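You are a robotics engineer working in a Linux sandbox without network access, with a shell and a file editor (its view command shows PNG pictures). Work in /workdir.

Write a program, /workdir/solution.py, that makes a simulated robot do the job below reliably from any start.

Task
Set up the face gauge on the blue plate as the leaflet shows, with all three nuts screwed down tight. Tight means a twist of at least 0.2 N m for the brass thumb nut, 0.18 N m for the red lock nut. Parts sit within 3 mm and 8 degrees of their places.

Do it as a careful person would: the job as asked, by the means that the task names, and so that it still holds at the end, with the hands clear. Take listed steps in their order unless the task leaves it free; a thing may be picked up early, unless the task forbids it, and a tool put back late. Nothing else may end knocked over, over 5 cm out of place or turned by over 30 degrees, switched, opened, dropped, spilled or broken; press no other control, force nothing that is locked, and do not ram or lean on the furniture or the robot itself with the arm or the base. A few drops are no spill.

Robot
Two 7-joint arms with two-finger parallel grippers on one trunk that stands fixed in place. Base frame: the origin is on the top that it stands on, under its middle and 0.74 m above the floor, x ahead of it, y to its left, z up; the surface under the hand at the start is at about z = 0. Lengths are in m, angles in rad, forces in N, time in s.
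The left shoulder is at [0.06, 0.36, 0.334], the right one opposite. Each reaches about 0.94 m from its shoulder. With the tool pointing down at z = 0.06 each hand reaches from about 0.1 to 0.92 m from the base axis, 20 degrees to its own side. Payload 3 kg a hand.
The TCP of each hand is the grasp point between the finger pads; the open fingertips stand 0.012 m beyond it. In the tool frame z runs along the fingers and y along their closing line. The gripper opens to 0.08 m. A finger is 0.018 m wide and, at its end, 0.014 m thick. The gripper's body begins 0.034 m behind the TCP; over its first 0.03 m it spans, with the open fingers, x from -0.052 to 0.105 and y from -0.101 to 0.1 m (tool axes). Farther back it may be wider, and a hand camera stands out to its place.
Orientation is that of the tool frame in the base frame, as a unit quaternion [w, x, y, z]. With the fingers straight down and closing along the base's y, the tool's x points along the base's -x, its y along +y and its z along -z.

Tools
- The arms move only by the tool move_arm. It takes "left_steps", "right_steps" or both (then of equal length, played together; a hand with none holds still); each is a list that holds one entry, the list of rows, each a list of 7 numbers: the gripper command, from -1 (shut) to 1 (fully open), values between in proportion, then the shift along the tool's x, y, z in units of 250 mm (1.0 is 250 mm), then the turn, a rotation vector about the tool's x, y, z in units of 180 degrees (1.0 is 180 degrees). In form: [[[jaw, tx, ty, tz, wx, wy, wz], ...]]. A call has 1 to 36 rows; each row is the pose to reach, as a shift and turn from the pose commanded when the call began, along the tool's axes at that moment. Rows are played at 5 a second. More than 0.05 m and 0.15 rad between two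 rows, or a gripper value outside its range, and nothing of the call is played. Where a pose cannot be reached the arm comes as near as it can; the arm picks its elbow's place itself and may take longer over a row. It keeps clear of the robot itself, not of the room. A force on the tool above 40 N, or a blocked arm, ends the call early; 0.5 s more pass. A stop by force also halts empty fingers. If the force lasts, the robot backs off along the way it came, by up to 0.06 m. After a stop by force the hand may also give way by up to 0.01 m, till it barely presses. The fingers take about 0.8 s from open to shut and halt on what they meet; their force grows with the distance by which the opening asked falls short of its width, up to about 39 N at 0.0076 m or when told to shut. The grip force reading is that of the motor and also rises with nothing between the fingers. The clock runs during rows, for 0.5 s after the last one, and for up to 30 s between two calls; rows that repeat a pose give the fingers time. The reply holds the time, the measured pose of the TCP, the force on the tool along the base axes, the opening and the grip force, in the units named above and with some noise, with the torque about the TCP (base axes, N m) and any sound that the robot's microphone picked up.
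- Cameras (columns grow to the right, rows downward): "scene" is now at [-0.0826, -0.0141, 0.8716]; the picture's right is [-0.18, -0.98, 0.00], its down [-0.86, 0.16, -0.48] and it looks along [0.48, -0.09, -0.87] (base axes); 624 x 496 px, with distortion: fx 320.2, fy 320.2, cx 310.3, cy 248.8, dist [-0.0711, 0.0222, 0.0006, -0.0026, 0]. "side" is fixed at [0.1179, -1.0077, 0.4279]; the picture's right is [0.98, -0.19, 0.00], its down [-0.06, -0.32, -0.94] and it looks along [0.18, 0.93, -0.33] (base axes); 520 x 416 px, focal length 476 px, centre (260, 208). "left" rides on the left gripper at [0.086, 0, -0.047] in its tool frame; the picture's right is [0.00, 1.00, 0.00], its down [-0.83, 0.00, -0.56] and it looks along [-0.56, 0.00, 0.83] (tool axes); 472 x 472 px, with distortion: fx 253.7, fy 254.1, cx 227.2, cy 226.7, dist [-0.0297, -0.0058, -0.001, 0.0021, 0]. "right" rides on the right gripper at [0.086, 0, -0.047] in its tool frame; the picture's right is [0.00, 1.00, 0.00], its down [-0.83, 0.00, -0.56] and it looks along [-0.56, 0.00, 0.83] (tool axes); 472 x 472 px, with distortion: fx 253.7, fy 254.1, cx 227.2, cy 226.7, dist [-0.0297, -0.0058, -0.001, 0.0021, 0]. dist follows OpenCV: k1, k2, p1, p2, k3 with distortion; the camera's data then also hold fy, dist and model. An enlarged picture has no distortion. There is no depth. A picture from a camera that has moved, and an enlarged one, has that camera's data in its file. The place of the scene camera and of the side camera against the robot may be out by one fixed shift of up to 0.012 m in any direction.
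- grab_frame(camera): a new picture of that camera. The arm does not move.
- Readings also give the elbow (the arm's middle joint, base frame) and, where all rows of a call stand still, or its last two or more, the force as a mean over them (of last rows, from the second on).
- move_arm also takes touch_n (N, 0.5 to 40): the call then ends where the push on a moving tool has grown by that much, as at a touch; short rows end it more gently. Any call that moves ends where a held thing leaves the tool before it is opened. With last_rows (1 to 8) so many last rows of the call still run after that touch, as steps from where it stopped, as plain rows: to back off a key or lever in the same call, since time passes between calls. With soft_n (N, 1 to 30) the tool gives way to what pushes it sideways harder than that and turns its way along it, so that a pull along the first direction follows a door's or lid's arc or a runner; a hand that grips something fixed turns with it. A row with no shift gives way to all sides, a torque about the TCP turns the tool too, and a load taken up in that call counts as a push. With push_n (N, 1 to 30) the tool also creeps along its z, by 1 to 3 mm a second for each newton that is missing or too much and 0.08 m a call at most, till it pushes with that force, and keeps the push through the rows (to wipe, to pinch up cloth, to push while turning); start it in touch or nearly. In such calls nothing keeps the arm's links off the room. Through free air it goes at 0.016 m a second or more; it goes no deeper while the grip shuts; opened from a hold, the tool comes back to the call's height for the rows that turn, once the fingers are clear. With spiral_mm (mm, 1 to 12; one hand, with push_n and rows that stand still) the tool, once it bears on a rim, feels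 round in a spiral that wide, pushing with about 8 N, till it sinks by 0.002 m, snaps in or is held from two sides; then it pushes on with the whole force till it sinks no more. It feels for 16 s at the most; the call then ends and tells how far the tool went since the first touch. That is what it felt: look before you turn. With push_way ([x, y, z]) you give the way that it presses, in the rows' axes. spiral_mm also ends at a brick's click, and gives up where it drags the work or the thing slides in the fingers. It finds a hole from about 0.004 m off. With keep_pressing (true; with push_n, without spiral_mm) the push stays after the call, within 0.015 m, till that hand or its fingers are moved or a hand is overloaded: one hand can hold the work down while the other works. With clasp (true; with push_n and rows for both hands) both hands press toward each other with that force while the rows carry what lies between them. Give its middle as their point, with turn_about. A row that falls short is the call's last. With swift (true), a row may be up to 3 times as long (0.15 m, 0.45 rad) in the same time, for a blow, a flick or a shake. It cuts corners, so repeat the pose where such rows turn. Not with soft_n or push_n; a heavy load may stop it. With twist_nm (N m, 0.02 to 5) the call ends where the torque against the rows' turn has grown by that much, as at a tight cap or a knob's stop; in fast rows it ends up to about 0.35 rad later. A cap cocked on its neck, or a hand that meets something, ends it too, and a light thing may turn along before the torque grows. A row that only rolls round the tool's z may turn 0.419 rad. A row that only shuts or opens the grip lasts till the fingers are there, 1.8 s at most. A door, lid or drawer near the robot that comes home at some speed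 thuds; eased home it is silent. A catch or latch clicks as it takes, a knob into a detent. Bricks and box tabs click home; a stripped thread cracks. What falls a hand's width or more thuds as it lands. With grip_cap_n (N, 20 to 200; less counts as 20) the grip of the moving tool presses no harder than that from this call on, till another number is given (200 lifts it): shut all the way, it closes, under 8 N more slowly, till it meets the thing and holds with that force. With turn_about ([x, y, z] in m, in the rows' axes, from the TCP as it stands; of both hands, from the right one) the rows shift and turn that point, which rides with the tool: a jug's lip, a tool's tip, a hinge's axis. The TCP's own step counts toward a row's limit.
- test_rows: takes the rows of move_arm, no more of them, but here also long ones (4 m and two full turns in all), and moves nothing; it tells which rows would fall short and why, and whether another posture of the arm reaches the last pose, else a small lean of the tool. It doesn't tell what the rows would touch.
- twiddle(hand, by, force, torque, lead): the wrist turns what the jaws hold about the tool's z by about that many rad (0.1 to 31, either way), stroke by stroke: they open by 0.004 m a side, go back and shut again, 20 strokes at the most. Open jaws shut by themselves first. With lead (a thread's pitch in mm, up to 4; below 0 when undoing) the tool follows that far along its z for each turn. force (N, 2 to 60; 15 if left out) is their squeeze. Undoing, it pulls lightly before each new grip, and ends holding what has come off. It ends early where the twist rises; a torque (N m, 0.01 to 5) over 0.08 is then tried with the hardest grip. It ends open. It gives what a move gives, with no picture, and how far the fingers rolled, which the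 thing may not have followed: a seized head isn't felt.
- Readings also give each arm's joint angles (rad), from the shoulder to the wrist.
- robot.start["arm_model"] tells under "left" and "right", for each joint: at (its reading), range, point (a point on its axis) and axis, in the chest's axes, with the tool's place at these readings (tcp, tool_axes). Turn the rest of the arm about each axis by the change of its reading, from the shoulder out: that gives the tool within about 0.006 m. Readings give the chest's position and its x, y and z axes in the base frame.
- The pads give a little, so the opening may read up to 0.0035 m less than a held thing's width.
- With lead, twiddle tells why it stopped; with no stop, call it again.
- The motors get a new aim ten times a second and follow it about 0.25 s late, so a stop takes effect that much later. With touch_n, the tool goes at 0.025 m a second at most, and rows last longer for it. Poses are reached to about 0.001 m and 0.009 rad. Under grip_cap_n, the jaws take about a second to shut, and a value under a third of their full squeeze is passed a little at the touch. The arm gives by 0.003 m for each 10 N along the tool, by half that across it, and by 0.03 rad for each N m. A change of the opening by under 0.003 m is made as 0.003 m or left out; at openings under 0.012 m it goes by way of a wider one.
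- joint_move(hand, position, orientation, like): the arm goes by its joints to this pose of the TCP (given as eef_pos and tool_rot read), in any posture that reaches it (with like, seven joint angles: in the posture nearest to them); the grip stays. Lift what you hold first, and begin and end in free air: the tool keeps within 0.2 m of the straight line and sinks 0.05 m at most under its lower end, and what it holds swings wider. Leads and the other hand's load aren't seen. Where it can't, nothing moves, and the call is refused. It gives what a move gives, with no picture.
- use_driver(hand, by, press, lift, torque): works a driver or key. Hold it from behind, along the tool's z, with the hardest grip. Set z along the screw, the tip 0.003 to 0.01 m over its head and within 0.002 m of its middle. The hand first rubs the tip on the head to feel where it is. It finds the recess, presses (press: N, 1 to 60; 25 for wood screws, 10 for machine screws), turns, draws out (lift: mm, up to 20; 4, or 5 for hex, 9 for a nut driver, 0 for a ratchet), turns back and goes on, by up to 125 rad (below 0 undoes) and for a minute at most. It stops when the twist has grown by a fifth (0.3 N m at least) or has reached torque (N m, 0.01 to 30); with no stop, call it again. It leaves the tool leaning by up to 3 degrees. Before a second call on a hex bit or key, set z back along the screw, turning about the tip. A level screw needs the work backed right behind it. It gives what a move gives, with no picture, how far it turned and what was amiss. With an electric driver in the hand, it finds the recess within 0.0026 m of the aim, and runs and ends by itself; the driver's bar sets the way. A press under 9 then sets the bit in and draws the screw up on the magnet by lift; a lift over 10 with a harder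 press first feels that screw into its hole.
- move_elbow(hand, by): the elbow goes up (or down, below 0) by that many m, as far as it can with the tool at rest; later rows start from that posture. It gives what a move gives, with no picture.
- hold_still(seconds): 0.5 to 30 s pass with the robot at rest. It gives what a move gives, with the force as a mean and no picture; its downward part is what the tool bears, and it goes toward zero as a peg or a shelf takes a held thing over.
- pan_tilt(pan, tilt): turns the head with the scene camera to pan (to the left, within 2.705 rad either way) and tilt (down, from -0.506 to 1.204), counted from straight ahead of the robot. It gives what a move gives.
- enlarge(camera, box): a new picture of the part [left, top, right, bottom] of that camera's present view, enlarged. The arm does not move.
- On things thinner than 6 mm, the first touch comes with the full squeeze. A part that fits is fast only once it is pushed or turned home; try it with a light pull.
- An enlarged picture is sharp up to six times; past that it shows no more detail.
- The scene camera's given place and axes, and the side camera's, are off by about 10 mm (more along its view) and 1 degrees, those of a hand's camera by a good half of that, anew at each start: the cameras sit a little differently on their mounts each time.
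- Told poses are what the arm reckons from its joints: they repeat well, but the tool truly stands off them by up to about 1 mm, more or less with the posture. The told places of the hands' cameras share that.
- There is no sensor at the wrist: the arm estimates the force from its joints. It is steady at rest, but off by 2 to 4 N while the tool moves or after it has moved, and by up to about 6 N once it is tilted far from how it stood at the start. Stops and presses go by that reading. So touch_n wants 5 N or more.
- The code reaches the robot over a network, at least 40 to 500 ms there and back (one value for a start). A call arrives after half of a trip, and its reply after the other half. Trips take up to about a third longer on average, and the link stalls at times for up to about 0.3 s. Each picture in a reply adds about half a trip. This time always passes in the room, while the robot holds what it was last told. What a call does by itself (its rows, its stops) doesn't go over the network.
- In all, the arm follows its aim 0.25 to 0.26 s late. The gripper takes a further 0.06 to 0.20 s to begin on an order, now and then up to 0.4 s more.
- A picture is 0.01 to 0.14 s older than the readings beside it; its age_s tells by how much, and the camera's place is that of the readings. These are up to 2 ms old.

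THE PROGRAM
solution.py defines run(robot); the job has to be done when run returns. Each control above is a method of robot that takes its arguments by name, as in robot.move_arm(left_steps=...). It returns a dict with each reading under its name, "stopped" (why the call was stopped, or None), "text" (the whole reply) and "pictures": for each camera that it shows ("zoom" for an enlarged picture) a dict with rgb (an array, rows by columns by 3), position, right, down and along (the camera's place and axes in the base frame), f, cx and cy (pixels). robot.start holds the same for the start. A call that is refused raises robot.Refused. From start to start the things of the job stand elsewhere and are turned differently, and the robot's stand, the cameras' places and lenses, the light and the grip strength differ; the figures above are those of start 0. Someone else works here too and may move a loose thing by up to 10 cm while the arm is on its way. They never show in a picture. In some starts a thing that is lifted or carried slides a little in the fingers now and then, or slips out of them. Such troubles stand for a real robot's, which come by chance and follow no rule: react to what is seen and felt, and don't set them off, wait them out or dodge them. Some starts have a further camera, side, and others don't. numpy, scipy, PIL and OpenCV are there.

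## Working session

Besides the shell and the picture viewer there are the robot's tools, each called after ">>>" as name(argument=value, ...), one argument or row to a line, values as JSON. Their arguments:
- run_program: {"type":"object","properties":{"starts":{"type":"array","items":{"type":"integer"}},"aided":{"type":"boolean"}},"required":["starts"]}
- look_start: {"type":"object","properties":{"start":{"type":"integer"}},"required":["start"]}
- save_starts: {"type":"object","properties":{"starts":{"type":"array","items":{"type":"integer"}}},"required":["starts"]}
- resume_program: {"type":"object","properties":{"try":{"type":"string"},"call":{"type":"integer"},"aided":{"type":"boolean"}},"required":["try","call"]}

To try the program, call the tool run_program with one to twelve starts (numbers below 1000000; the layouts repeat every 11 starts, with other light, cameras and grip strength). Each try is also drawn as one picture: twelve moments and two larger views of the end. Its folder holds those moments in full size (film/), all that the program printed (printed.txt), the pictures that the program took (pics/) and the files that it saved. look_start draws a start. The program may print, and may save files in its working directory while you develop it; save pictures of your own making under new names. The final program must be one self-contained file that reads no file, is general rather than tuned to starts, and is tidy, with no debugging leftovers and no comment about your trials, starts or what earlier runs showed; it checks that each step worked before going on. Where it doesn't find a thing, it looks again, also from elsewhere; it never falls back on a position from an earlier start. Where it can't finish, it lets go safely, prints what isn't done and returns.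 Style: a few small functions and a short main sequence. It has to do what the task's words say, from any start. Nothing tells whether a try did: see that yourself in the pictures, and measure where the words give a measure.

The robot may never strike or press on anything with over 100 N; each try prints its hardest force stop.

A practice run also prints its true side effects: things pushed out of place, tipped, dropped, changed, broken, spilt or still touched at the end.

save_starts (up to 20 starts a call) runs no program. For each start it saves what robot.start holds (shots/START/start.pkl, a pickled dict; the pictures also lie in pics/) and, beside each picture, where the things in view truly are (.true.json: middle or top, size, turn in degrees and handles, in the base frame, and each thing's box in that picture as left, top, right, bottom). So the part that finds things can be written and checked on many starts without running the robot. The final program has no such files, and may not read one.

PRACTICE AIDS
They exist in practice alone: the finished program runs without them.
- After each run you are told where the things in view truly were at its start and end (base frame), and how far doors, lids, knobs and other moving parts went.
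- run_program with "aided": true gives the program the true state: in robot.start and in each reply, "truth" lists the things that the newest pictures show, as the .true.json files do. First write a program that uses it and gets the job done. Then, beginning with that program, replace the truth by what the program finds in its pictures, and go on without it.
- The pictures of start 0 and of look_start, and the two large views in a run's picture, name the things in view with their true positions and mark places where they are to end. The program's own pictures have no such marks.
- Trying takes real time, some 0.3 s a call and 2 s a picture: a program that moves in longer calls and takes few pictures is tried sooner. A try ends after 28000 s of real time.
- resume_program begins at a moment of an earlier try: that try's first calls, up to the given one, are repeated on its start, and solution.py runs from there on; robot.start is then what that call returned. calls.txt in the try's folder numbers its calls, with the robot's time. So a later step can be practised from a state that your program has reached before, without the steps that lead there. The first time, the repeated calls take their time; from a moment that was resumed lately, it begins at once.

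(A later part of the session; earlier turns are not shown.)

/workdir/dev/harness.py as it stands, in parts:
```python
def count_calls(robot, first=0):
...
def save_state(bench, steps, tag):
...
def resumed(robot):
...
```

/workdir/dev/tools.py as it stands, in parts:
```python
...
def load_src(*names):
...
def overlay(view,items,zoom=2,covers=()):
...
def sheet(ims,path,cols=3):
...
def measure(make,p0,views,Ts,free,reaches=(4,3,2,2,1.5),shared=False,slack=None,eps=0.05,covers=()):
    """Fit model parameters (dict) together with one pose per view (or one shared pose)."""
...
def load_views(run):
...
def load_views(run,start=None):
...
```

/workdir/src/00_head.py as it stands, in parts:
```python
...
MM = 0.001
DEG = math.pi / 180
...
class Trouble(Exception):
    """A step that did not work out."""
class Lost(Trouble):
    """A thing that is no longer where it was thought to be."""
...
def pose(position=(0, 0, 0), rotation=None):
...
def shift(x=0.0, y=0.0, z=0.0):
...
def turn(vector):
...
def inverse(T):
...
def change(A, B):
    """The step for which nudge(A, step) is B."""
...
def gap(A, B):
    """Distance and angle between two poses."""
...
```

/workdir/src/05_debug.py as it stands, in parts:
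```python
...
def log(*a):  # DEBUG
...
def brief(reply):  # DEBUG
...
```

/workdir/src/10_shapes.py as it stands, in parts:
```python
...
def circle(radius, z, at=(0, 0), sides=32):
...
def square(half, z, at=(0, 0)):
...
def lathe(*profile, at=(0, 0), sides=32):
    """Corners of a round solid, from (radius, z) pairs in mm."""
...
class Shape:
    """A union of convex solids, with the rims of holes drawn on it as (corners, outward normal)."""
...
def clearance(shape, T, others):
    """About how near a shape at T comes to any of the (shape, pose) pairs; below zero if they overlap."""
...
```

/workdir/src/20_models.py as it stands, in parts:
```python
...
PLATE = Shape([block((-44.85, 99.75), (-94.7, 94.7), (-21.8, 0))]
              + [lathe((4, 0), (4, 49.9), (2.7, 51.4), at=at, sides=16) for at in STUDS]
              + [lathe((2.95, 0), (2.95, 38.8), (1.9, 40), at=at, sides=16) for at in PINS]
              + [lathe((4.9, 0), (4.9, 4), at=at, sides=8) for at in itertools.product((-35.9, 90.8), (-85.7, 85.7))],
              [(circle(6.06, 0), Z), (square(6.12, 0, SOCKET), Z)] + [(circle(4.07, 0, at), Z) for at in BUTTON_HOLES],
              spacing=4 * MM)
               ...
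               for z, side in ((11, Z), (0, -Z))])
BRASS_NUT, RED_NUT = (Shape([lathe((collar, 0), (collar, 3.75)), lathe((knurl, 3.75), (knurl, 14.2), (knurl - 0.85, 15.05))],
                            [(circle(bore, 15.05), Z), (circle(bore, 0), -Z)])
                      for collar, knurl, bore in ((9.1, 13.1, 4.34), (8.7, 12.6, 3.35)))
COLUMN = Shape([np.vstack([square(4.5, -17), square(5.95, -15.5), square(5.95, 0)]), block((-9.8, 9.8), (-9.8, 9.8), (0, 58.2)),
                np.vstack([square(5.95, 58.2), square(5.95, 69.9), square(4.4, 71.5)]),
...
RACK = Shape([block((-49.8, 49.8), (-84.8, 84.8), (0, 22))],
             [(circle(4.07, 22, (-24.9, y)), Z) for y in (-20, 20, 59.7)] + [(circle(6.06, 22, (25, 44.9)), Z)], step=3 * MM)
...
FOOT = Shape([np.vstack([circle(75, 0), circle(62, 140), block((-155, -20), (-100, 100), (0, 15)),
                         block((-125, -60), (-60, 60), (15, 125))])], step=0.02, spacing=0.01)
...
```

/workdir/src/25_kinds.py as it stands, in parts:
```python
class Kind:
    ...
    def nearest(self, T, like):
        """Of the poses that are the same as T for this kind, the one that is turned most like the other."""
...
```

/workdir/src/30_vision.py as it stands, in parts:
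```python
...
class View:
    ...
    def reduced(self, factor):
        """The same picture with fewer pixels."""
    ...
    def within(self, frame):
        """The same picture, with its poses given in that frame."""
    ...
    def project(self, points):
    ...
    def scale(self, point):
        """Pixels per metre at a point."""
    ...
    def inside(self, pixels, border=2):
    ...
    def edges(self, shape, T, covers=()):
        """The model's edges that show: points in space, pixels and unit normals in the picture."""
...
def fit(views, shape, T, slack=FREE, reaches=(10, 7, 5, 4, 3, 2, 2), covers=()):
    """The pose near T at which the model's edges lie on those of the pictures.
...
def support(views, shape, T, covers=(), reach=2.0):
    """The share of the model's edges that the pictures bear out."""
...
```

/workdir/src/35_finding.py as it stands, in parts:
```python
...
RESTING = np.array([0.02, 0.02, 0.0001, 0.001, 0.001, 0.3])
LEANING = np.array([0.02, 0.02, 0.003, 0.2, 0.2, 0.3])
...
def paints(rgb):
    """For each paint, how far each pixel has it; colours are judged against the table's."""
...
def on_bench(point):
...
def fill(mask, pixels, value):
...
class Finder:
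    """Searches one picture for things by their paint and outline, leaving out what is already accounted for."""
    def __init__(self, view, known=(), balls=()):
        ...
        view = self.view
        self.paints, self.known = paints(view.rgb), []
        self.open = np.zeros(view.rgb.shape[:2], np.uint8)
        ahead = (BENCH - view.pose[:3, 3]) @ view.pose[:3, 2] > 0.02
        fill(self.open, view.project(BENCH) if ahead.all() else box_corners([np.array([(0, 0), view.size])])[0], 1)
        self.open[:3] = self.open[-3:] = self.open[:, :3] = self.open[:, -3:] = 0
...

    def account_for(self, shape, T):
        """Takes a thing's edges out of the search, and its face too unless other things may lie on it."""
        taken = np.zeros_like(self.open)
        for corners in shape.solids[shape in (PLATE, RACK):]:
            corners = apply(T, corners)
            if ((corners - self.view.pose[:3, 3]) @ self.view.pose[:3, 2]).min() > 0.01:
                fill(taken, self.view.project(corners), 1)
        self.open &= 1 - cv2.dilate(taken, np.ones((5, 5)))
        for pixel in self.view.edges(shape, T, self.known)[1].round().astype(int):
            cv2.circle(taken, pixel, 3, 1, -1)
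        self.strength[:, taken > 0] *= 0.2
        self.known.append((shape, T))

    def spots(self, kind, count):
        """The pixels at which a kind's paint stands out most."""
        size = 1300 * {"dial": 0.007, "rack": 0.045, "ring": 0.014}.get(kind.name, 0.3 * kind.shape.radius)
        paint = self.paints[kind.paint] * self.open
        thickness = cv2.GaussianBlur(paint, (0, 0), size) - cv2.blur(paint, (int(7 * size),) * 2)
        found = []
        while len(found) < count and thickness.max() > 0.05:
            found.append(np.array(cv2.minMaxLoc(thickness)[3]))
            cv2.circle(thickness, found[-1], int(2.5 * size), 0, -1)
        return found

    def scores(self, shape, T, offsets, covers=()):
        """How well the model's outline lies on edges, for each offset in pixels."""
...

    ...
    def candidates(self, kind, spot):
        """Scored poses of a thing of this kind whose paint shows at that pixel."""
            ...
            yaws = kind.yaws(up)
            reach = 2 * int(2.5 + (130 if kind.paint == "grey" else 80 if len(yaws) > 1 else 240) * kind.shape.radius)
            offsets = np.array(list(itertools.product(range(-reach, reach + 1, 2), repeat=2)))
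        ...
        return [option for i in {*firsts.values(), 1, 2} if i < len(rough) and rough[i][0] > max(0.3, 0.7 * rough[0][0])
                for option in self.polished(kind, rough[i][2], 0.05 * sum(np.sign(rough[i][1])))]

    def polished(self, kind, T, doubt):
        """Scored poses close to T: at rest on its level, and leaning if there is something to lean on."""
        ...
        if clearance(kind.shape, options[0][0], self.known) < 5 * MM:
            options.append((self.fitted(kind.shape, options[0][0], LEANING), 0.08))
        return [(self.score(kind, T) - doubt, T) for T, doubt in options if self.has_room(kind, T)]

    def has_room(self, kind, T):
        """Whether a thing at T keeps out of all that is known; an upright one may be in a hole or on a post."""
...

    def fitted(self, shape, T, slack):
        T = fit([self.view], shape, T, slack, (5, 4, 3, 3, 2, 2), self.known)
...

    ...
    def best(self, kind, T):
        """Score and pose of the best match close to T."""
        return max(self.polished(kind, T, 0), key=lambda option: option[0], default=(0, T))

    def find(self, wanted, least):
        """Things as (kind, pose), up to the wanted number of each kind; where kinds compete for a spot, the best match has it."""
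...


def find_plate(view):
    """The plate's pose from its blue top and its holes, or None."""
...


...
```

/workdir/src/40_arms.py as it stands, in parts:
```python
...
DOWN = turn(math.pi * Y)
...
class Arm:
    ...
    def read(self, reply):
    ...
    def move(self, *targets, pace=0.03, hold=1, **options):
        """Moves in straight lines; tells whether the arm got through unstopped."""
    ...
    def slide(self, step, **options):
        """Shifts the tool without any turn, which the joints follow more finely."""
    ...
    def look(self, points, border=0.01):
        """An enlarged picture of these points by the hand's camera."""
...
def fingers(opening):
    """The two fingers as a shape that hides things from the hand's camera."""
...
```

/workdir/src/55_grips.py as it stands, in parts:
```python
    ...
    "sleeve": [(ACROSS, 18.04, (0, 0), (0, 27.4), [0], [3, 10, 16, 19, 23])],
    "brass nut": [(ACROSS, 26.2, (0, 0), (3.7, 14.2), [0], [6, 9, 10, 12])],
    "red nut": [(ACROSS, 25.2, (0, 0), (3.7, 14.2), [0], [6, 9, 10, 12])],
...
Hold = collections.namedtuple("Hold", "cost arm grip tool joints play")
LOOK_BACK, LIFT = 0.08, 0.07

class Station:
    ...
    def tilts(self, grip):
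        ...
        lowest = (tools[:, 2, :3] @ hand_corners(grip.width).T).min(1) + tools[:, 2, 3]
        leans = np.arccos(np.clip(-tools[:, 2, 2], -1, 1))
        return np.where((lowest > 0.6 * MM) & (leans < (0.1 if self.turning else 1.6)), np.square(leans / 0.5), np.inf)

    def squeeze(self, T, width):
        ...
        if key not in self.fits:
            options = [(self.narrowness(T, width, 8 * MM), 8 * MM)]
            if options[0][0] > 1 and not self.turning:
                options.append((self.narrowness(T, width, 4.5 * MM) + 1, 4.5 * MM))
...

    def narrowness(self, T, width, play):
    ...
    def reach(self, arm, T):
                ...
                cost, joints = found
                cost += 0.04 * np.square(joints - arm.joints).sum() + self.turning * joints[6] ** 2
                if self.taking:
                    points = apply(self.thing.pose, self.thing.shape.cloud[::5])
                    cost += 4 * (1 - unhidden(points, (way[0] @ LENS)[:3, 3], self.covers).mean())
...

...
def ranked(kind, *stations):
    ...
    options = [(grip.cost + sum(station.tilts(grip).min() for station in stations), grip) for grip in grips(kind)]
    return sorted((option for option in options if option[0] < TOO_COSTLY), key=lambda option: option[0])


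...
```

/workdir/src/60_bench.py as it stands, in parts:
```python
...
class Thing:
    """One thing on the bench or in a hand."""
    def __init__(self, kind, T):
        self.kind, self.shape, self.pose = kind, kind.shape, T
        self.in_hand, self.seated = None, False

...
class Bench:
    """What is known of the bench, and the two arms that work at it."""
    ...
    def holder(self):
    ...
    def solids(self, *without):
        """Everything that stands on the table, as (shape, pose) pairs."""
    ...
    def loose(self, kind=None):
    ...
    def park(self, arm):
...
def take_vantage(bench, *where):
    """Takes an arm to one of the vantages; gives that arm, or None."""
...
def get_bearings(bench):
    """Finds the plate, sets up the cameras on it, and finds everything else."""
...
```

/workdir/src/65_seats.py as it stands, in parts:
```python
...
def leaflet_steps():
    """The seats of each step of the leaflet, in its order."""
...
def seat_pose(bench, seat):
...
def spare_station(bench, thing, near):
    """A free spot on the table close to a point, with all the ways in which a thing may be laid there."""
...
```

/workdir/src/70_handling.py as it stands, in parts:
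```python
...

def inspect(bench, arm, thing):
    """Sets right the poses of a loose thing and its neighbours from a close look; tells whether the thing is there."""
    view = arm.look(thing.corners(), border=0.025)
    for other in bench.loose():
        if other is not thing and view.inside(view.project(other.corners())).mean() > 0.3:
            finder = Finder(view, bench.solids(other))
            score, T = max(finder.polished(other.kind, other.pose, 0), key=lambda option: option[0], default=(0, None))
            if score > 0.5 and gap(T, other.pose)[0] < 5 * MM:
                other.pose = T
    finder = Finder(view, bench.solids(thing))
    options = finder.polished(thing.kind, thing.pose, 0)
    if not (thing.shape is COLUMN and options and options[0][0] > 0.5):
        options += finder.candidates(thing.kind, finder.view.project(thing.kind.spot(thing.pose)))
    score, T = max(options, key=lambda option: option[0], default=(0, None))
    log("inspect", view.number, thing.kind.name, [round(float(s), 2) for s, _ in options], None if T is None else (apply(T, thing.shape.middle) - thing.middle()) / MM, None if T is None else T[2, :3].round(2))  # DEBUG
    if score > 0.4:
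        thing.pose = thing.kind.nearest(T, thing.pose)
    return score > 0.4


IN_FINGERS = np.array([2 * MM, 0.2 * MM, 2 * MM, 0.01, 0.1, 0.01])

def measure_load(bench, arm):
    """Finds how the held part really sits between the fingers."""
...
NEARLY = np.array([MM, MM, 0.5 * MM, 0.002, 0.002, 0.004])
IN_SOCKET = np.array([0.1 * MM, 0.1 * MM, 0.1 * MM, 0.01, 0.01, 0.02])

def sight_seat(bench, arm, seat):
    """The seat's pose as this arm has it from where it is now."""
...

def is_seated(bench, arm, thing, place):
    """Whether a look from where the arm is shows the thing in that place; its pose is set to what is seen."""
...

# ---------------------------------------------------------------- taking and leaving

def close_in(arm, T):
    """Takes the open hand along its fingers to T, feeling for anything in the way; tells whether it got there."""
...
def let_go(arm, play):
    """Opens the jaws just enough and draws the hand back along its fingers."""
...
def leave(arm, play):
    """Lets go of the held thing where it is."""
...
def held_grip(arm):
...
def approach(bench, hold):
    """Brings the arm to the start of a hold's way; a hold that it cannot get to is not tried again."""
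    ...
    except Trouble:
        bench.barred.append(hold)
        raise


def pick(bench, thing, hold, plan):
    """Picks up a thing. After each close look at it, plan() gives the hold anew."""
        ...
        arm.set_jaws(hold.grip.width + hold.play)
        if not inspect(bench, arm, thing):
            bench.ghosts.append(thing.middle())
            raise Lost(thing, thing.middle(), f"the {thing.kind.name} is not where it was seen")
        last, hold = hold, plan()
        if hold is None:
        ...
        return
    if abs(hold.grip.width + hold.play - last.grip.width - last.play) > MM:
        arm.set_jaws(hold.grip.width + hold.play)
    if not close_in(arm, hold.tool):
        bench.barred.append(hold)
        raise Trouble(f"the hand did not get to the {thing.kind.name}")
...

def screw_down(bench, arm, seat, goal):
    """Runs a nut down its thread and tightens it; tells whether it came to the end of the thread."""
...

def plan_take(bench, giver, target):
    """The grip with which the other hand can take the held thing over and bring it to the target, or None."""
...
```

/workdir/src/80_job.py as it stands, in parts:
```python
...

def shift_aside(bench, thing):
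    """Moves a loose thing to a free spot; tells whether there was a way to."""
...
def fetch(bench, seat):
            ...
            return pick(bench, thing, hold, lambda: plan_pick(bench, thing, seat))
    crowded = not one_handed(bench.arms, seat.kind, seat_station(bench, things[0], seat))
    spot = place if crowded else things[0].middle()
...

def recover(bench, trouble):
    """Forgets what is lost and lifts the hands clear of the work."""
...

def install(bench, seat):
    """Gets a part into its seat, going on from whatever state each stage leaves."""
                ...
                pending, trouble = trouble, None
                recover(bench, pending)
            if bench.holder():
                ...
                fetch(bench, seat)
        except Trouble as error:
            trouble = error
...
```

View /workdir/view/a.png

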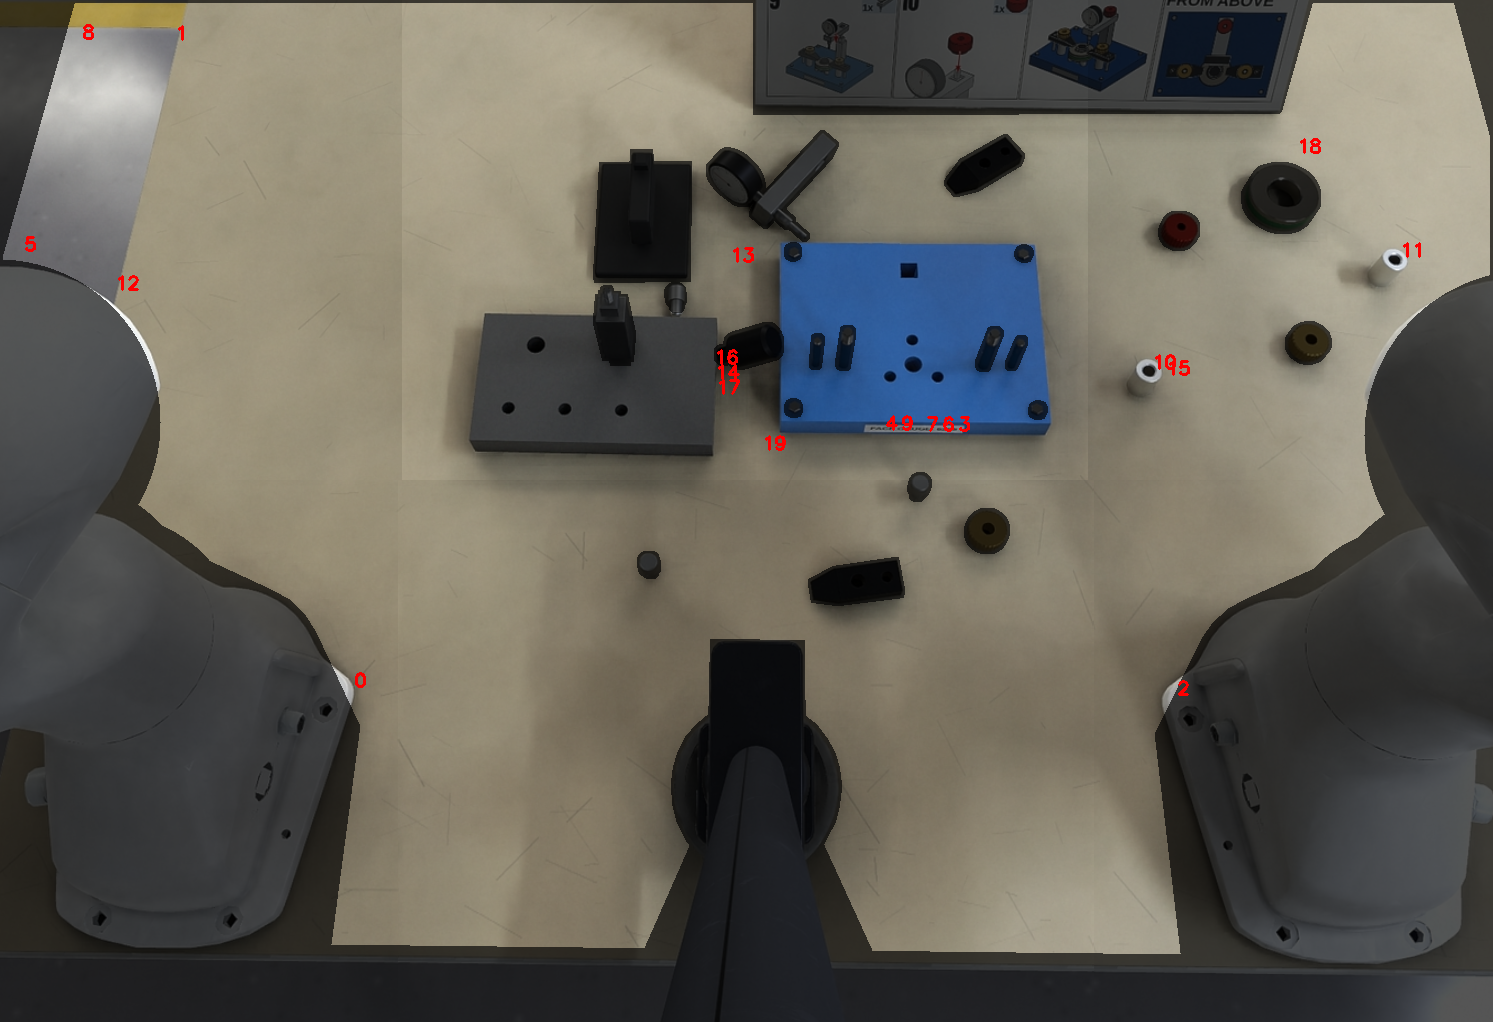

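```bash
cd /workdir && export OMP_NUM_THREADS=1 && cat > dev/ed.py <<'E'
def sub(f,a,b,n=1):
    f='/workdir/src/'+f; s=open(f).read(); assert s.count(a)==n,(f,a,s.count(a)); open(f,'w').write(s.replace(a,b))
def between(f,a,b,new):
    """replace from the start of a up to (not including) b; b=None: to the end"""
    f='/workdir/src/'+f; s=open(f).read(); assert s.count(a)==1,(f,a,s.count(a)); i=s.index(a); j=len(s) if b is None else s.index(b,i+1); open(f,'w').write(s[:i]+new+s[j:])
E
python - <<'E'
exec(open('/workdir/dev/ed.py').read())
f='35_finding.py'
between(f,"    def account_for(self","    def scores(self",'''    def account_for(self, shape, T):
        """Takes a thing out of the search, but for its top if other things may lie on that."""
        taken = np.zeros_like(self.open)
        for i, corners in enumerate(apply(T, solid) for solid in shape.solids):
            if ((corners - self.view.pose[:3, 3]) @ self.view.pose[:3, 2]).min() > 0.01:
                fill(taken, self.view.project(corners), 1)
                if i == 0 and shape in (PLATE, RACK):
                    fill(taken, self.view.project(corners[corners[:, 2] > 0.01]), 0)
        self.open &= 1 - cv2.dilate(taken, np.ones((25, 25) if shape is FOOT else (5, 5)))
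        for pixel in self.view.edges(shape, T, self.known)[1].round().astype(int):
            cv2.circle(taken, pixel, 3, 1, -1)
        self.strength[:, taken > 0] *= 0.2
        self.known.append((shape, T))

    def spots(self, kind):
        """The pixels at which a kind's paint stands out, the clearest first."""
        size = 1300 * {"dial": 0.007, "rack": 0.045, "ring": 0.014}.get(kind.name, 0.3 * kind.shape.radius)
        paint = self.paints[kind.paint] * self.open
        thickness = cv2.GaussianBlur(paint, (0, 0), size) - cv2.blur(paint, (int(7 * size),) * 2)
        while thickness.max() > 0.05:
            spot = np.array(cv2.minMaxLoc(thickness)[3])
            cv2.circle(thickness, spot, int(2.5 * size), 0, -1)
            yield spot

''')
sub(f,"80 if len(yaws) > 1 else 240)","80 if len(yaws) > 1 else 400)")
between(f,"    def find(self, wanted","def find_plate",'''    def options(self, kind, count):
        """Scored poses of things of a kind, from spot after spot till so many good ones have turned up."""
        options, good = [], []
        for spot in itertools.islice(self.spots(kind), 4 if kind.paint == "grey" else 16 + 4 * count):
            for score, T in self.candidates(kind, spot):
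                middle = apply(T, kind.shape.middle)
                options += [(score, kind, T)] * on_bench(middle)
                if score > 0.65 and all(np.linalg.norm(middle - other) > kind.shape.radius for other in good):
                    good.append(middle)
            if len(good) >= count:
                break
        return options

    def find(self, wanted, least):
        """Things as (kind, pose), up to the wanted number of each kind; where kinds compete for a spot, the best match has it."""
        options = [option for kind, count in wanted.items() for option in self.options(kind, count) if option[0] > least]
        found = []
        for score, kind, T in sorted(options, key=lambda option: -option[0]):
            if sum(kind is other for other, _ in found) < wanted[kind] and self.has_room(kind, T) and self.score(kind, T) > least:
                found.append((kind, T))
                self.account_for(kind.shape, T)
                log("found", kind.name, score, apply(T, kind.shape.middle), "up", T[2, :3].round(2))  # DEBUG
        return found


''')
E
(python dev/t11.py 9 110 111 112 113 114 115 > /tmp/a.txt 2>&1 &) ; python dev/t11.py 9 116 117 118 119 120; python dev/t11.py 13 10; sleep 12; cat /tmp/a.txt
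```

```text
116 21 s ra89 st76 di75 ri66 cl88 cl85 pi85 re80 br78 br77 bu73 sl71 sl69 bu69 bu55 [] recheck low: []
117 11 s ra86 st72 di69 ri67 cl90 pi84 cl79 re85 br82 br81 bu77 bu75 sl75 sl71 bu66 [] recheck low: []
118 15 s ra89 st74 di69 ri60 cl89 cl87 pi81 re85 br80 br80 bu78 sl74 bu72 sl69 bu63 [] recheck low: []
119 8 s ra85 st71 di74 ri70 cl84 cl80 pi77 re81 br79 br76 sl75 bu73 sl72 bu69 bu67 [] recheck low: []
120 14 s ra86 st69 di67 ri68 cl82 cl80 pi69 re81 br78 br78 sl79 sl74 bu68 bu65 bu58 [] recheck low: []
10 14 s ra90 st76 di70 ri63 cl85 cl83 pi71 re85 br81 br79 sl76 sl76 bu71 bu61 bu59 [] recheck low: []
```

```bash
sleep 15; cat /tmp/a.txt
```

```text
110 20 s ra88 st71 di72 ri70 cl85 cl83 pi68 re84 br82 br81 sl76 sl73 bu63 bu62 bu54 [('rest button', [0.353, 0.063, 0.006], [0.352, 0.062, 0.012], 0, 90)] recheck low: [('button', 0.53)]
111 9 s ra90 st74 di67 ri69 cl90 pi81 cl79 re85 br83 br81 sl80 sl75 bu64 bu56 bu51 [] recheck low: [('button', 0.53)]
112 16 s ra88 st75 di74 ri72 cl90 cl88 pi84 re82 br81 br77 sl72 bu72 sl70 bu67 bu61 [] recheck low: []
113 13 s ra83 st75 di71 ri73 cl79 cl75 pi72 re81 br82 br80 sl75 sl73 bu62 bu55 bu47 [] recheck low: [('button', 0.55), ('button', 0.5)]
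114 28 s ra89 st74 di64 ri66 cl86 pi82 cl80 re84 br79 br78 bu81 sl69 sl69 bu60 bu56 [] recheck low: []
115 27 s ra87 st75 di64 ri69 cl83 cl81 pi66 re80 br82 br80 bu76 sl67 sl62 bu60 bu59 [] recheck low: []
```

```bash
cd /workdir && export OMP_NUM_THREADS=1 && cat > dev/t31.py <<'E'
exec(open('/workdir/dev/tools.py').read()); load_src()
V=load_views(13)
sheet([V[n].rgb for n in (46,53,57,58,54,47)],'view/a.png',3)
E
python dev/t31.py
```

```text
(no output)
```

View /workdir/view/a.png

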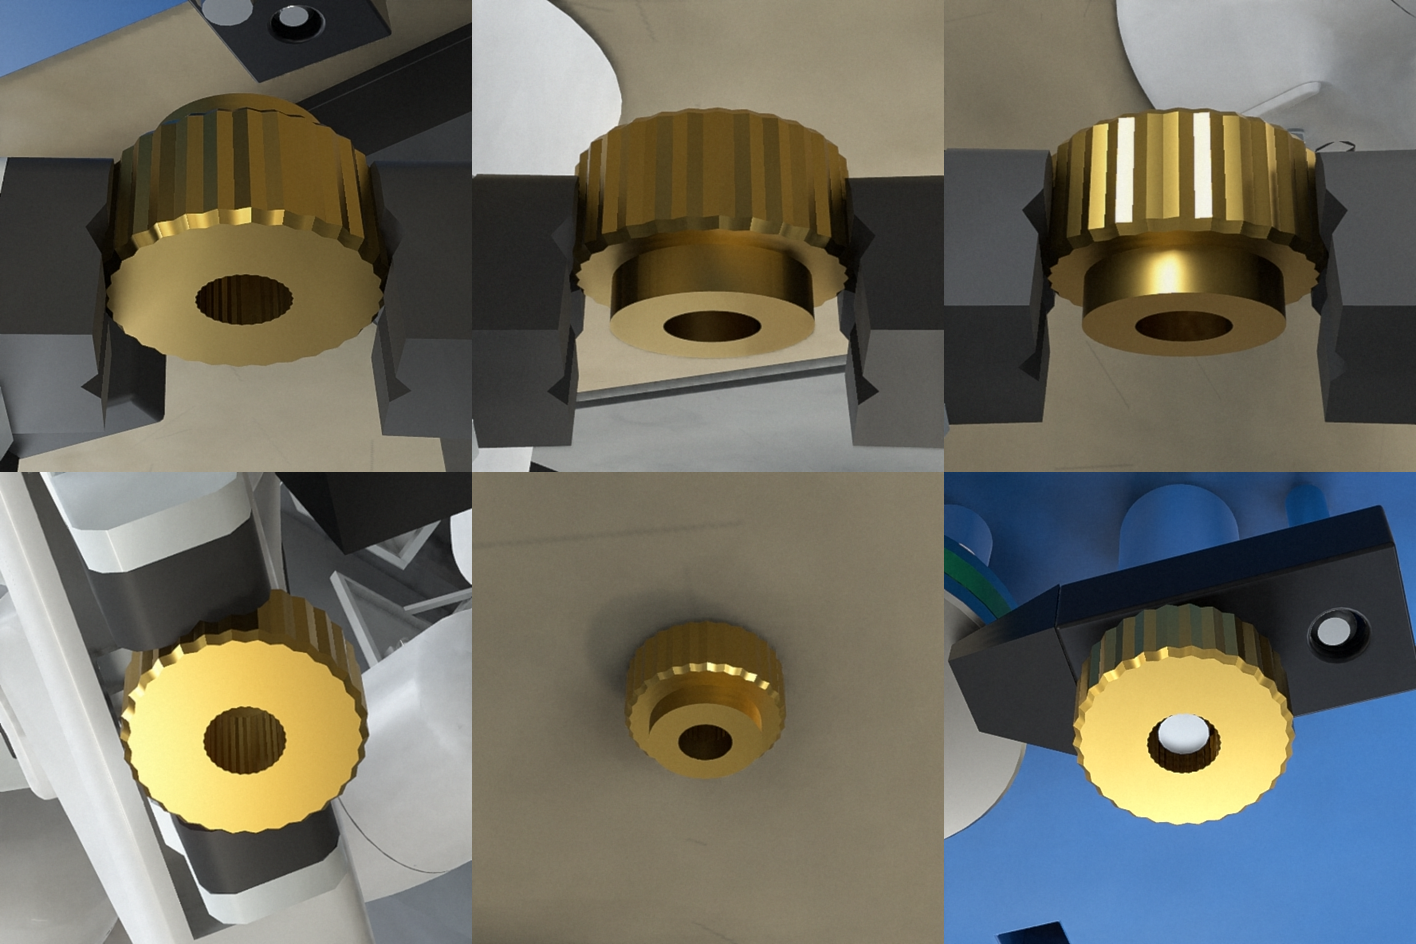

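```bash
cd /workdir && export OMP_NUM_THREADS=1 && cat > dev/t31.py <<'E'
exec(open('/workdir/dev/tools.py').read()); load_src()
V=load_views(13)
def make(p): return Shape([lathe((p['rc'],0),(p['rc'],p['hc'])),lathe((p['r']-p['c'],p['hc']),(p['r'],p['hc']+p['c']),(p['r'],p['h']-p['c']),(p['r']-p['c'],p['h']))],[(circle(p['b'],p['h']),Z),(circle(p['b'],0),-Z)],step=MM)
p=dict(rc=9.05,hc=4.0,r=13.1,c=0.7,h=15.05,b=4.34)
fl=shift(z=0.01505)@turn(math.pi*X)
vs=[V[n] for n in (44,48,50,52,54,55)]; Ts=[shift(0.3774,-0.4566),shift(0.0773,-0.2161),shift(0.1595,-0.2098),shift(0.2005,-0.2814)@fl,shift(0.2233,-0.2979)@fl,shift(0.222,-0.297)@fl]
Ts=[fit([v],make(p),T,RESTING*[1,1,2,1,1,1],(16,12,10,7,5,4,3,2)) for v,T in zip(vs,Ts)]
p,Ts=measure(make,p,vs,Ts,['rc','hc','r','c','h','b'],slack=RESTING*[1,1,2,1,1,1])
print([round(support([v],make(p),T),2) for v,T in zip(vs,Ts)],[round(support([v],BRASS_NUT,T),2) for v,T in zip(vs,Ts)])
ims=[overlay(v,[(make(p),T)],zoom=2)[250:700,250:700] for v,T in zip(vs,Ts)][::2]
for n,T0 in ((46,inverse(shift(z=16.8*MM)@DOWN)),(53,inverse(shift(1.9*MM,0,-1.2*MM)@turn(-15*DEG*Y))),(57,inverse(shift(1.9*MM,0,-1.2*MM)@turn(-15*DEG*Y)))):
    v=copy.copy(V[n]); v.covers=[(fingers(0.025),v.tool)]; v=v.within(v.tool); v=v.reduced(9000/v.scale(np.zeros(3)))
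    T=max((fit([v],make(p),shift(x*MM,0,z*MM)@turn(a*Y)@T0,IN_FINGERS,(14,10,7,5,4,3,2)) for x in (-3,0,3) for z in (-3,0,3) for a in (0,0.5,-0.5)),key=lambda T:support([v],make(p),T)); print(n,support([v],make(p),T),support([v],BRASS_NUT,fit([v],BRASS_NUT,T,IN_FINGERS)),T[:3,3].round(4))
    ims.append(overlay(v,[(make(p),T)],zoom=1))
sheet(ims,'view/a.png',3)
E
python dev/t31.py
```

```text
{'rc': 9.15, 'hc': 3.91, 'r': 13.13, 'c': 0.89, 'h': 15.01, 'b': 4.3} rms [0.49 0.49 0.51 0.45 0.42 0.44]
[np.float64(0.81), np.float64(0.8), np.float64(0.74), np.float64(0.77), np.float64(0.77), np.float64(0.78)] [np.float64(0.75), np.float64(0.71), np.float64(0.67), np.float64(0.6), np.float64(0.61), np.float64(0.63)]
46 0.7555343241849451 0.6626691936284731 [0.0004 0.     0.0168]
53 0.7334327098475769 0.6614963337113733 [-0.0019  0.0002  0.0012]
57 0.7588512062994552 0.6889042954699959 [-0.0048  0.0002  0.0007]
```

View /workdir/view/a.png

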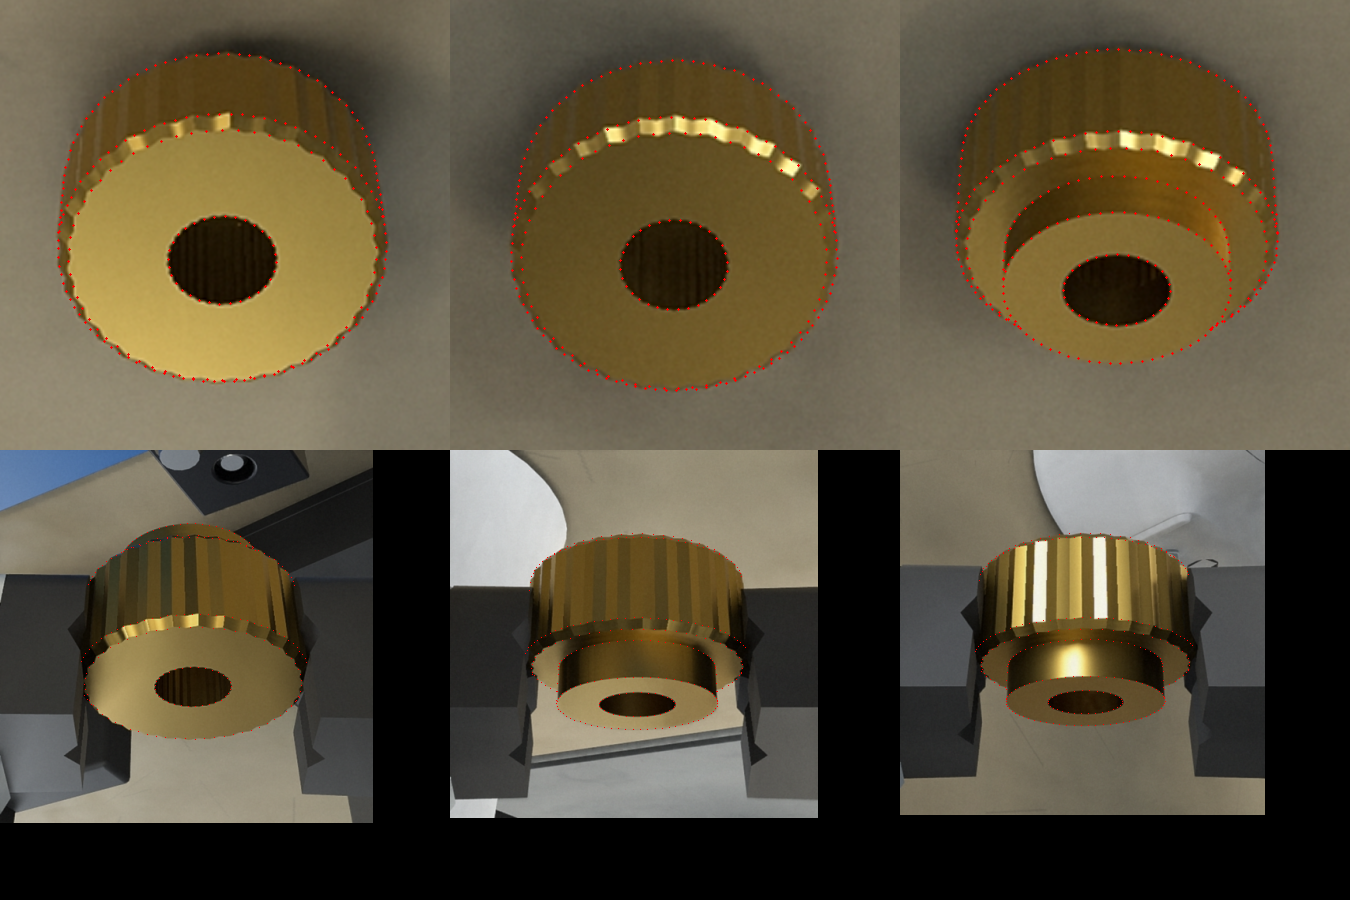

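```bash
cd /workdir && export OMP_NUM_THREADS=1 && python - <<'E'
exec(open('/workdir/dev/ed.py').read())
between('20_models.py',"BRASS_NUT, RED_NUT =","COLUMN = ",'''BRASS_NUT, RED_NUT = (Shape([lathe((collar, 0), (collar, 3.9)), lathe((knurl - 0.88, 3.9), (knurl, 4.78), (knurl, 14.12), (knurl - 0.88, 15))],
                            [(circle(bore, 15), Z), (circle(bore, 0), -Z)])
                      for collar, knurl, bore in ((9.13, 13.12, 4.3), (8.75, 12.62, 3.32)))
''')
sub('55_grips.py',"(0, 0), (3.7, 14.2), [0], [6, 9, 10, 12])","(0, 0), (4.7, 14.2), [0], [6, 9, 10, 12])",2)
f='35_finding.py'
sub(f,'''                for option in self.polished(kind, rough[i][2], 0.05 * sum(np.sign(rough[i][1])))]''',
'''                for option in self.polished(kind, rough[i][2], self.doubt * sum(np.sign(rough[i][1]))) if self.has_room(kind, option[1])]''')
between(f,"        return [(self.score(kind, T) - doubt, T) for T, doubt in options if","    def fitted",'''        return [(self.score(kind, T) - doubt, T) for T, doubt in options]

    def has_room(self, kind, T):
        return clearance(kind.shape, T, self.known) > -4 * MM

''')
sub(f,"options.append((self.fitted(kind.shape, options[0][0], LEANING), 0.08))","options.append((self.fitted(kind.shape, options[0][0], LEANING), 0.04 + doubt))")
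sub(f,"        self.paints, self.known = paints(view.rgb), []\n","        self.paints, self.known = paints(view.rgb), []\n        # In a coarse picture, the usual way of lying is given the benefit of the doubt.\n        self.doubt = 0.05 if scale < 3000 else 0.01\n")
sub(f,"key=lambda option: option[0], default=(0, T))","key=lambda option: option[0])")
sub('60_bench.py',"self.in_hand, self.seated = None, False","self.in_hand, self.seated, self.examined = None, False, False")
f='55_grips.py'
sub(f,'''            options = [(self.narrowness(T, width, 8 * MM), 8 * MM)]
            if options[0][0] > 1 and not self.turning:''','''            options = [(self.narrowness(T, width, TWIDDLE_PLAY if self.turning else 8 * MM), 8 * MM)]
            if options[0][0] > 1 and not self.turning:''')
sub(f,"LOOK_BACK, LIFT = 0.08, 0.07","LOOK_BACK, LIFT, TWIDDLE_PLAY = 0.08, 0.07, 12 * MM")
sub(f,"np.square(leans / 0.5), np.inf)","np.square(leans / 0.5) + self.turning * off_axis, np.inf)")
sub(f,"        leans = np.arccos(np.clip(-tools[:, 2, 2], -1, 1))\n","        leans, off_axis = np.arccos(np.clip(-tools[:, 2, 2], -1, 1)), np.square(grip.tool[:2, 3] / (2.5 * MM)).sum()\n")
sub(f,'''                cost += 0.04 * np.square(joints - arm.joints).sum() + self.turning * joints[6] ** 2
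''','''                cost += 0.04 * np.square(joints - arm.joints).sum() + self.turning * joints[6] ** 2
                cost += 1.5 * sum(arm is hold.arm and gap(T, hold.tool)[0] < 0.05 for hold in self.barred)
''')
f='70_handling.py'
between(f,"def inspect(","IN_FINGERS",'''def inspect(bench, arm, thing):
    """Sets right the poses of a loose thing and its neighbours from a close look; the thing is lost if it is not there."""
    view = arm.look(thing.corners(), border=0.025)
    for other in bench.loose():
        if other is not thing and view.inside(view.project(other.corners())).mean() > 0.3:
            score, T = Finder(view, bench.solids(other)).best(other.kind, other.pose)
            if score > 0.5 and gap(T, other.pose)[0] < 5 * MM:
                other.pose = T
    finder = Finder(view, bench.solids(thing))
    options = finder.polished(thing.kind, thing.pose, 0)
    if options[0][0] < 0.5 or finder.has_room(thing.kind, thing.pose):
        options += finder.candidates(thing.kind, finder.view.project(thing.kind.spot(thing.pose)))
    score, T = max(options, key=lambda option: option[0])
    log("inspect", view.number, thing.kind.name, [round(float(s), 2) for s, _ in options], ((apply(T, thing.shape.middle) - thing.middle()) / MM).round(1), T[2, :3].round(2))  # DEBUG
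    if score < 0.45:
        bench.ghosts.append(thing.middle())
        raise Lost(thing, thing.middle(), f"the {thing.kind.name} is not where it was seen")
    thing.pose, thing.examined = thing.kind.nearest(T, thing.pose), True


''')
between(f,"def is_seated(","# ---------------------------------------------------------------- taking",'''def height_in_seat(bench, arm, thing, seat, place):
    """Looks for a thing in its seat or part of the way into it; sets its pose and gives its height, or None."""
    covers, start = bench.solids(thing), thing.kind.nearest(place, thing.pose)
    view = arm.look([apply(shift(z=up) @ start, thing.shape.corners) for up in (0, seat.depth)], border=0.01)
    view, options = view.reduced(4500 / view.scale(place[:3, 3])), []
    for up in np.arange(0, seat.depth + MM, 3 * MM):
        T = fit([view], thing.shape, shift(z=up) @ start, ON_POST, (8, 6, 5, 4, 3, 2, 2), covers)
        if gap(T, shift(z=T[2, 3] - start[2, 3]) @ start)[0] < 2 * MM:
            options.append((support([view], thing.shape, T, covers), T))
    score, T = max(options, key=lambda option: option[0], default=(0, start))
    log("seated", view.number, score, (change(start, T) / [MM, MM, MM, DEG, DEG, DEG]).round(2), "t", arm.reply["t"])  # DEBUG
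    if score < 0.45:
        return None
    thing.pose = T
    return T[2, 3] - start[2, 3]


''')
sub(f,"IN_SOCKET = np","ON_POST = np.array([0.1 * MM, 0.1 * MM, 2 * MM, 0.002, 0.002, 0.02])\nIN_SOCKET = np")
sub(f,'''        if not inspect(bench, arm, thing):
            bench.ghosts.append(thing.middle())
            raise Lost(thing, thing.middle(), f"the {thing.kind.name} is not where it was seen")
''','''        inspect(bench, arm, thing)
''')
sub(f,'''            break
    else:
        return
    if abs(hold''','''            break
    else:
        bench.barred.append(hold)
        return
    if abs(hold''')
between(f,"def screw_down(","def plan_take(",'''def press_home(arm, seat, goal):
    """Lowers the held part into its seat, feeling for the way in if it bears on the rim."""
    if lower(arm, goal, seat.depth + 0.004, 12) > HOME and feel_in(arm, goal) > HOME:
        name = arm.load.kind.name
        arm.slide((goal[2, 3] + seat.depth + 0.018 - arm.tool[2, 3]) * Z, pace=0.01)
        raise Trouble(f"the {name} did not go into its seat")


def twiddle(arm, seat, by):
    """Turns the nut between the jaws by so many radians at most; tells whether it has become tight."""
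    arm.read(arm.robot.twiddle(hand=arm.name, by=by, force=15, torque=TWIST_MARGIN * seat.twist, lead=math.copysign(seat.lead, by)))
    log("twiddle", arm.tool[:3, 3], arm.force, arm.joints[6], arm.width, brief(arm.reply))  # DEBUG
    return "torque asked for" in (arm.reply["stopped"] or "")


def screw_down(bench, arm, seat, place, goal):
    """Runs the held nut down its thread and tightens it; tells whether it is tight at the foot of the thread."""
    if lower(arm, goal, seat.depth + 0.004, 6) > seat.depth - 2 * MM and feel_in(arm, goal) > seat.depth - 2 * MM:
        log("nut high")  # DEBUG
    thing, grip = arm.load, held_grip(arm)
    thing.pose, thing.in_hand, arm.load = arm.tool @ thing.in_hand, None, None
    for _ in range(3):
        tight = False
        for _ in range(6):
            if not tight and arm.tool[2, 3] > goal[2, 3] - 2.5 * MM:
                tight = twiddle(arm, seat, 31)
        thing.pose = thing.kind.nearest(thing.pose, arm.tool @ inverse(grip.tool))
        let_go(arm, TWIDDLE_PLAY)
        height = height_in_seat(bench, arm, thing, seat, place)
        if height is None:
            raise Lost(thing, place[:3, 3], f"the {thing.kind.name} is not on its thread")
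        if tight and height < 2.5 * MM:
            return True
        if close_in(arm, thing.pose @ shift(*-grip.tool[:2, 3]) @ grip.tool) and tight:
            twiddle(arm, seat, -2 * math.pi)
    let_go(arm, TWIDDLE_PLAY)
    return False


def insert(bench, arm, seat, hold):
    """Puts the held part in its seat, and makes sure by touch and by eye that it is home."""
    thing = arm.load
    approach(bench, hold)
    arm.move(shift(z=seat.depth + 0.018) @ hold.tool)
    place = sight_seat(bench, arm, seat)
    measure_load(bench, arm)
    goal = thing.kind.nearest(place, arm.tool @ thing.in_hand) @ inverse(thing.in_hand)
    if np.greater(gap(goal, hold.tool), (4 * MM, 0.06)).any():
        return
    if seat.lead:
        home = screw_down(bench, arm, seat, place, goal)
    else:
        press_home(arm, seat, goal)
        leave(arm, hold.play)
        height = height_in_seat(bench, arm, thing, seat, place)
        if height is None:
            raise Lost(thing, place[:3, 3], f"the {thing.kind.name} does not show in its seat")
        home = height < 3 * MM
    if home:
        thing.pose = seat_pose(bench, seat)
        thing.seated, seat.thing = True, thing


def put_down(bench, arm):
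    """Lays the held thing on a free spot of the table."""
    thing = arm.load
    measure_load(bench, arm)
    hold = spare_station(bench, thing, arm.tool[:3, 3]).hold(arm, held_grip(arm))
    if hold is None:
        raise Trouble(f"the {thing.kind.name} cannot be laid down as it is held")
    approach(bench, hold)
    lower(arm, hold.tool, 0.012, 8)
    leave(arm, 10 * MM)
    thing.pose, thing.examined = shift(z=-0.5 * MM) @ hold.tool @ inverse(hold.grip.tool), False


''')
sub(f,"def close_in(","HOME, TWIST_MARGIN = 1.8 * MM, 1.6\n\n\ndef close_in(")
f='80_job.py'
sub(f,'''    crowded = not one_handed''','''    if not things[0].examined:
        return examine(bench, things[0])
    crowded = not one_handed''')
sub(f,"def shift_aside(",'''def examine(bench, thing):
    """Takes a close look at a thing from wherever a hand's camera can see it."""
    thing.examined = True
    arm = take_vantage(bench, bench.arms, thing.middle(), 0.2, np.arange(8) * math.pi / 4, (0, 0.4))
    if arm:
        inspect(bench, arm, thing)


def shift_aside(''')
between(f,"def recover(","def install(",'''def recover(bench, seat, trouble):
    """Lifts the hands clear of the work. What is lost is forgotten, unless it has dropped into its seat."""
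    for arm in bench.arms:
        if arm.tool[2, 3] < 0.13:
            arm.slide((0.13 - arm.tool[2, 3]) * Z, pace=0.015)
    if isinstance(trouble, Lost) and not bench.holder():
        thing, place = trouble.thing, seat_pose(bench, seat)
        thing.in_hand, thing.pose = None, place
        bench.things.remove(thing)
        bench.lost_near = trouble.near
        if thing.kind is seat.kind and np.linalg.norm((trouble.near - place[:3, 3])[:2]) < 0.07:
            arm = take_vantage(bench, bench.arms, place[:3, 3], 0.22, np.arange(8) * math.pi / 4, (0,))
            if arm and height_in_seat(bench, arm, thing, seat, place) is not None:
                bench.things.append(thing)
                bench.lost_near = None


''')
sub(f,"recover(bench, pending)","recover(bench, seat, pending)")
sub(f,"        except Trouble as error:","        except (Trouble, bench.robot.Refused) as error:")
open('/workdir/src/90_main.py','w').write('''

def clear_away(bench):
    """Lays down whatever is still held and takes both hands away from the work."""
    for _ in range(3):
        try:
            if bench.holder():
                put_down(bench, bench.holder())
            for arm in bench.arms:
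                bench.park(arm)
            return
        except (Trouble, bench.robot.Refused) as error:
            print(error)


def run(robot):
    bench = Bench(robot)
    seats = [seat for step in leaflet_steps() for seat in step]
    try:
        get_bearings(bench)
        for seat in seats:
            install(bench, seat)
    except (Trouble, robot.Refused) as error:
        print(error)
    clear_away(bench)
    undone = [seat.kind.name for seat in seats if not seat.thing]
    print("Not fitted: " + ", ".join(undone) if undone else "The face gauge is set up and its three nuts are tight.")
''')
E
cat > dev/exp3.py <<'E'

def run(robot):
    import resource, traceback
    try:
        if "STATE" in globals():
            bench, steps = resumed(robot)
        else:
            bench = Bench(count_calls(robot)); steps = leaflet_steps()
            get_bearings(bench); save_state(bench, steps, "bearings")
        for step in steps:
            for seat in step:
                if not seat.thing:
                    install(bench, seat); save_state(bench, steps, seat.kind.name)
        log("DONE")
    except Exception:
        log("FAILED", traceback.format_exc())
    clear_away(bench)
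    log("MEM", resource.getrusage(0).ru_maxrss // 1024)
E
cat > dev/t32.py <<'E'
exec(open('/workdir/dev/tools.py').read()); load_src(); exec(open('dev/harness.py').read())
import base64
V=load_views(13)
class R: pass
r=R(); r.start=pickle.load(open('shots/0/start.pkl','rb'))
for call,n,k in ((66,11,0),(95,15,1),(122,19,2),(146,23,3),(180,27,4),(211,31,5),(236,35,6),(270,39,7),(300,43,8),(337,47,9),(497,61,10)):
    STATE=base64.b64encode(open(f'runs/013_start10/state_{call}.pkl','rb').read()); bench,steps=resumed(r); seat=sum(steps,[])[k]
    arm=[a for a in bench.arms if a.name==V[n].camera][0]; v=V[n]; v.covers=[(fingers(round(seat.kind.shape.radius,4)),v.tool)][:0]; arm.look=lambda *a,**k:v
    plate=fit([V[n-2]],PLATE,bench.plate,NEARLY,(7,5,4,3,2,2),[s for s in bench.solids() if s[0] is not PLATE])
    print(seat.kind.name,height_in_seat(bench,arm,seat.thing,seat,seat.pose(plate,None)))
    if k in (0,1): seat=sum(steps,[])[2]; print('  empty',height_in_seat(bench,arm,Thing(seat.kind,np.eye(4)),seat,seat.pose(plate,None)))
E
python dev/t32.py
```

```text
seated 11 0.8127 [0.05, -0.02, 1.02, 0.0, 0.01, 0.01] t 0.0
button 0.0010222879898439535
seated 11 0.132 [0.0, -0.0, 5.14, 0.0, 0.0, -0.0] t 0.0
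  empty None
seated 15 0.7955 [0.02, -0.02, 0.12, 0.01, 0.01, 0.0] t 0.0
button 0.0001201330467113064
seated 15 0.2798 [0.0, 0.0, 2.73, -0.0, 0.0, -0.0] t 0.0
  empty None
seated 19 0.8354 [0.05, 0.03, 0.5, -0.0, 0.01, -0.02] t 0.0
button 0.0005043180372578185
seated 23 0.8533 [-0.1, -0.01, 0.34, 0.01, -0.08, 0.08] t 0.0
pilot 0.0003444221722505095
seated 27 0.7236 [0.46, 0.36, 0.06, -0.07, 0.18, 0.03] t 0.0
ring 6.27243531486979e-05
seated 31 0.8179 [0.1, 0.09, -0.08, -0.05, 0.05, 0.04] t 0.0
sleeve -7.974792301851732e-05
seated 35 0.7523 [0.08, 0.04, -0.01, -0.02, -0.01, -0.08] t 0.0
sleeve -1.4908009406996992e-05
seated 39 0.7341 [0.02, 0.03, -0.66, -0.0, 0.01, -0.43] t 0.0
clamp -0.000660189418103245
seated 43 0.7054 [-0.2, 0.06, -0.84, -0.03, -0.04, 0.48] t 0.0
clamp -0.0008399775960172273
seated 47 0.8196 [0.06, 0.07, 0.56, -0.0, 0.03, 0.02] t 0.0
brass nut 0.0005591669092808171
seated 61 0.8389 [-0.0, 0.19, -0.24, -0.06, 0.0, -0.09] t 0.0
brass nut -0.00024480567997313407
```

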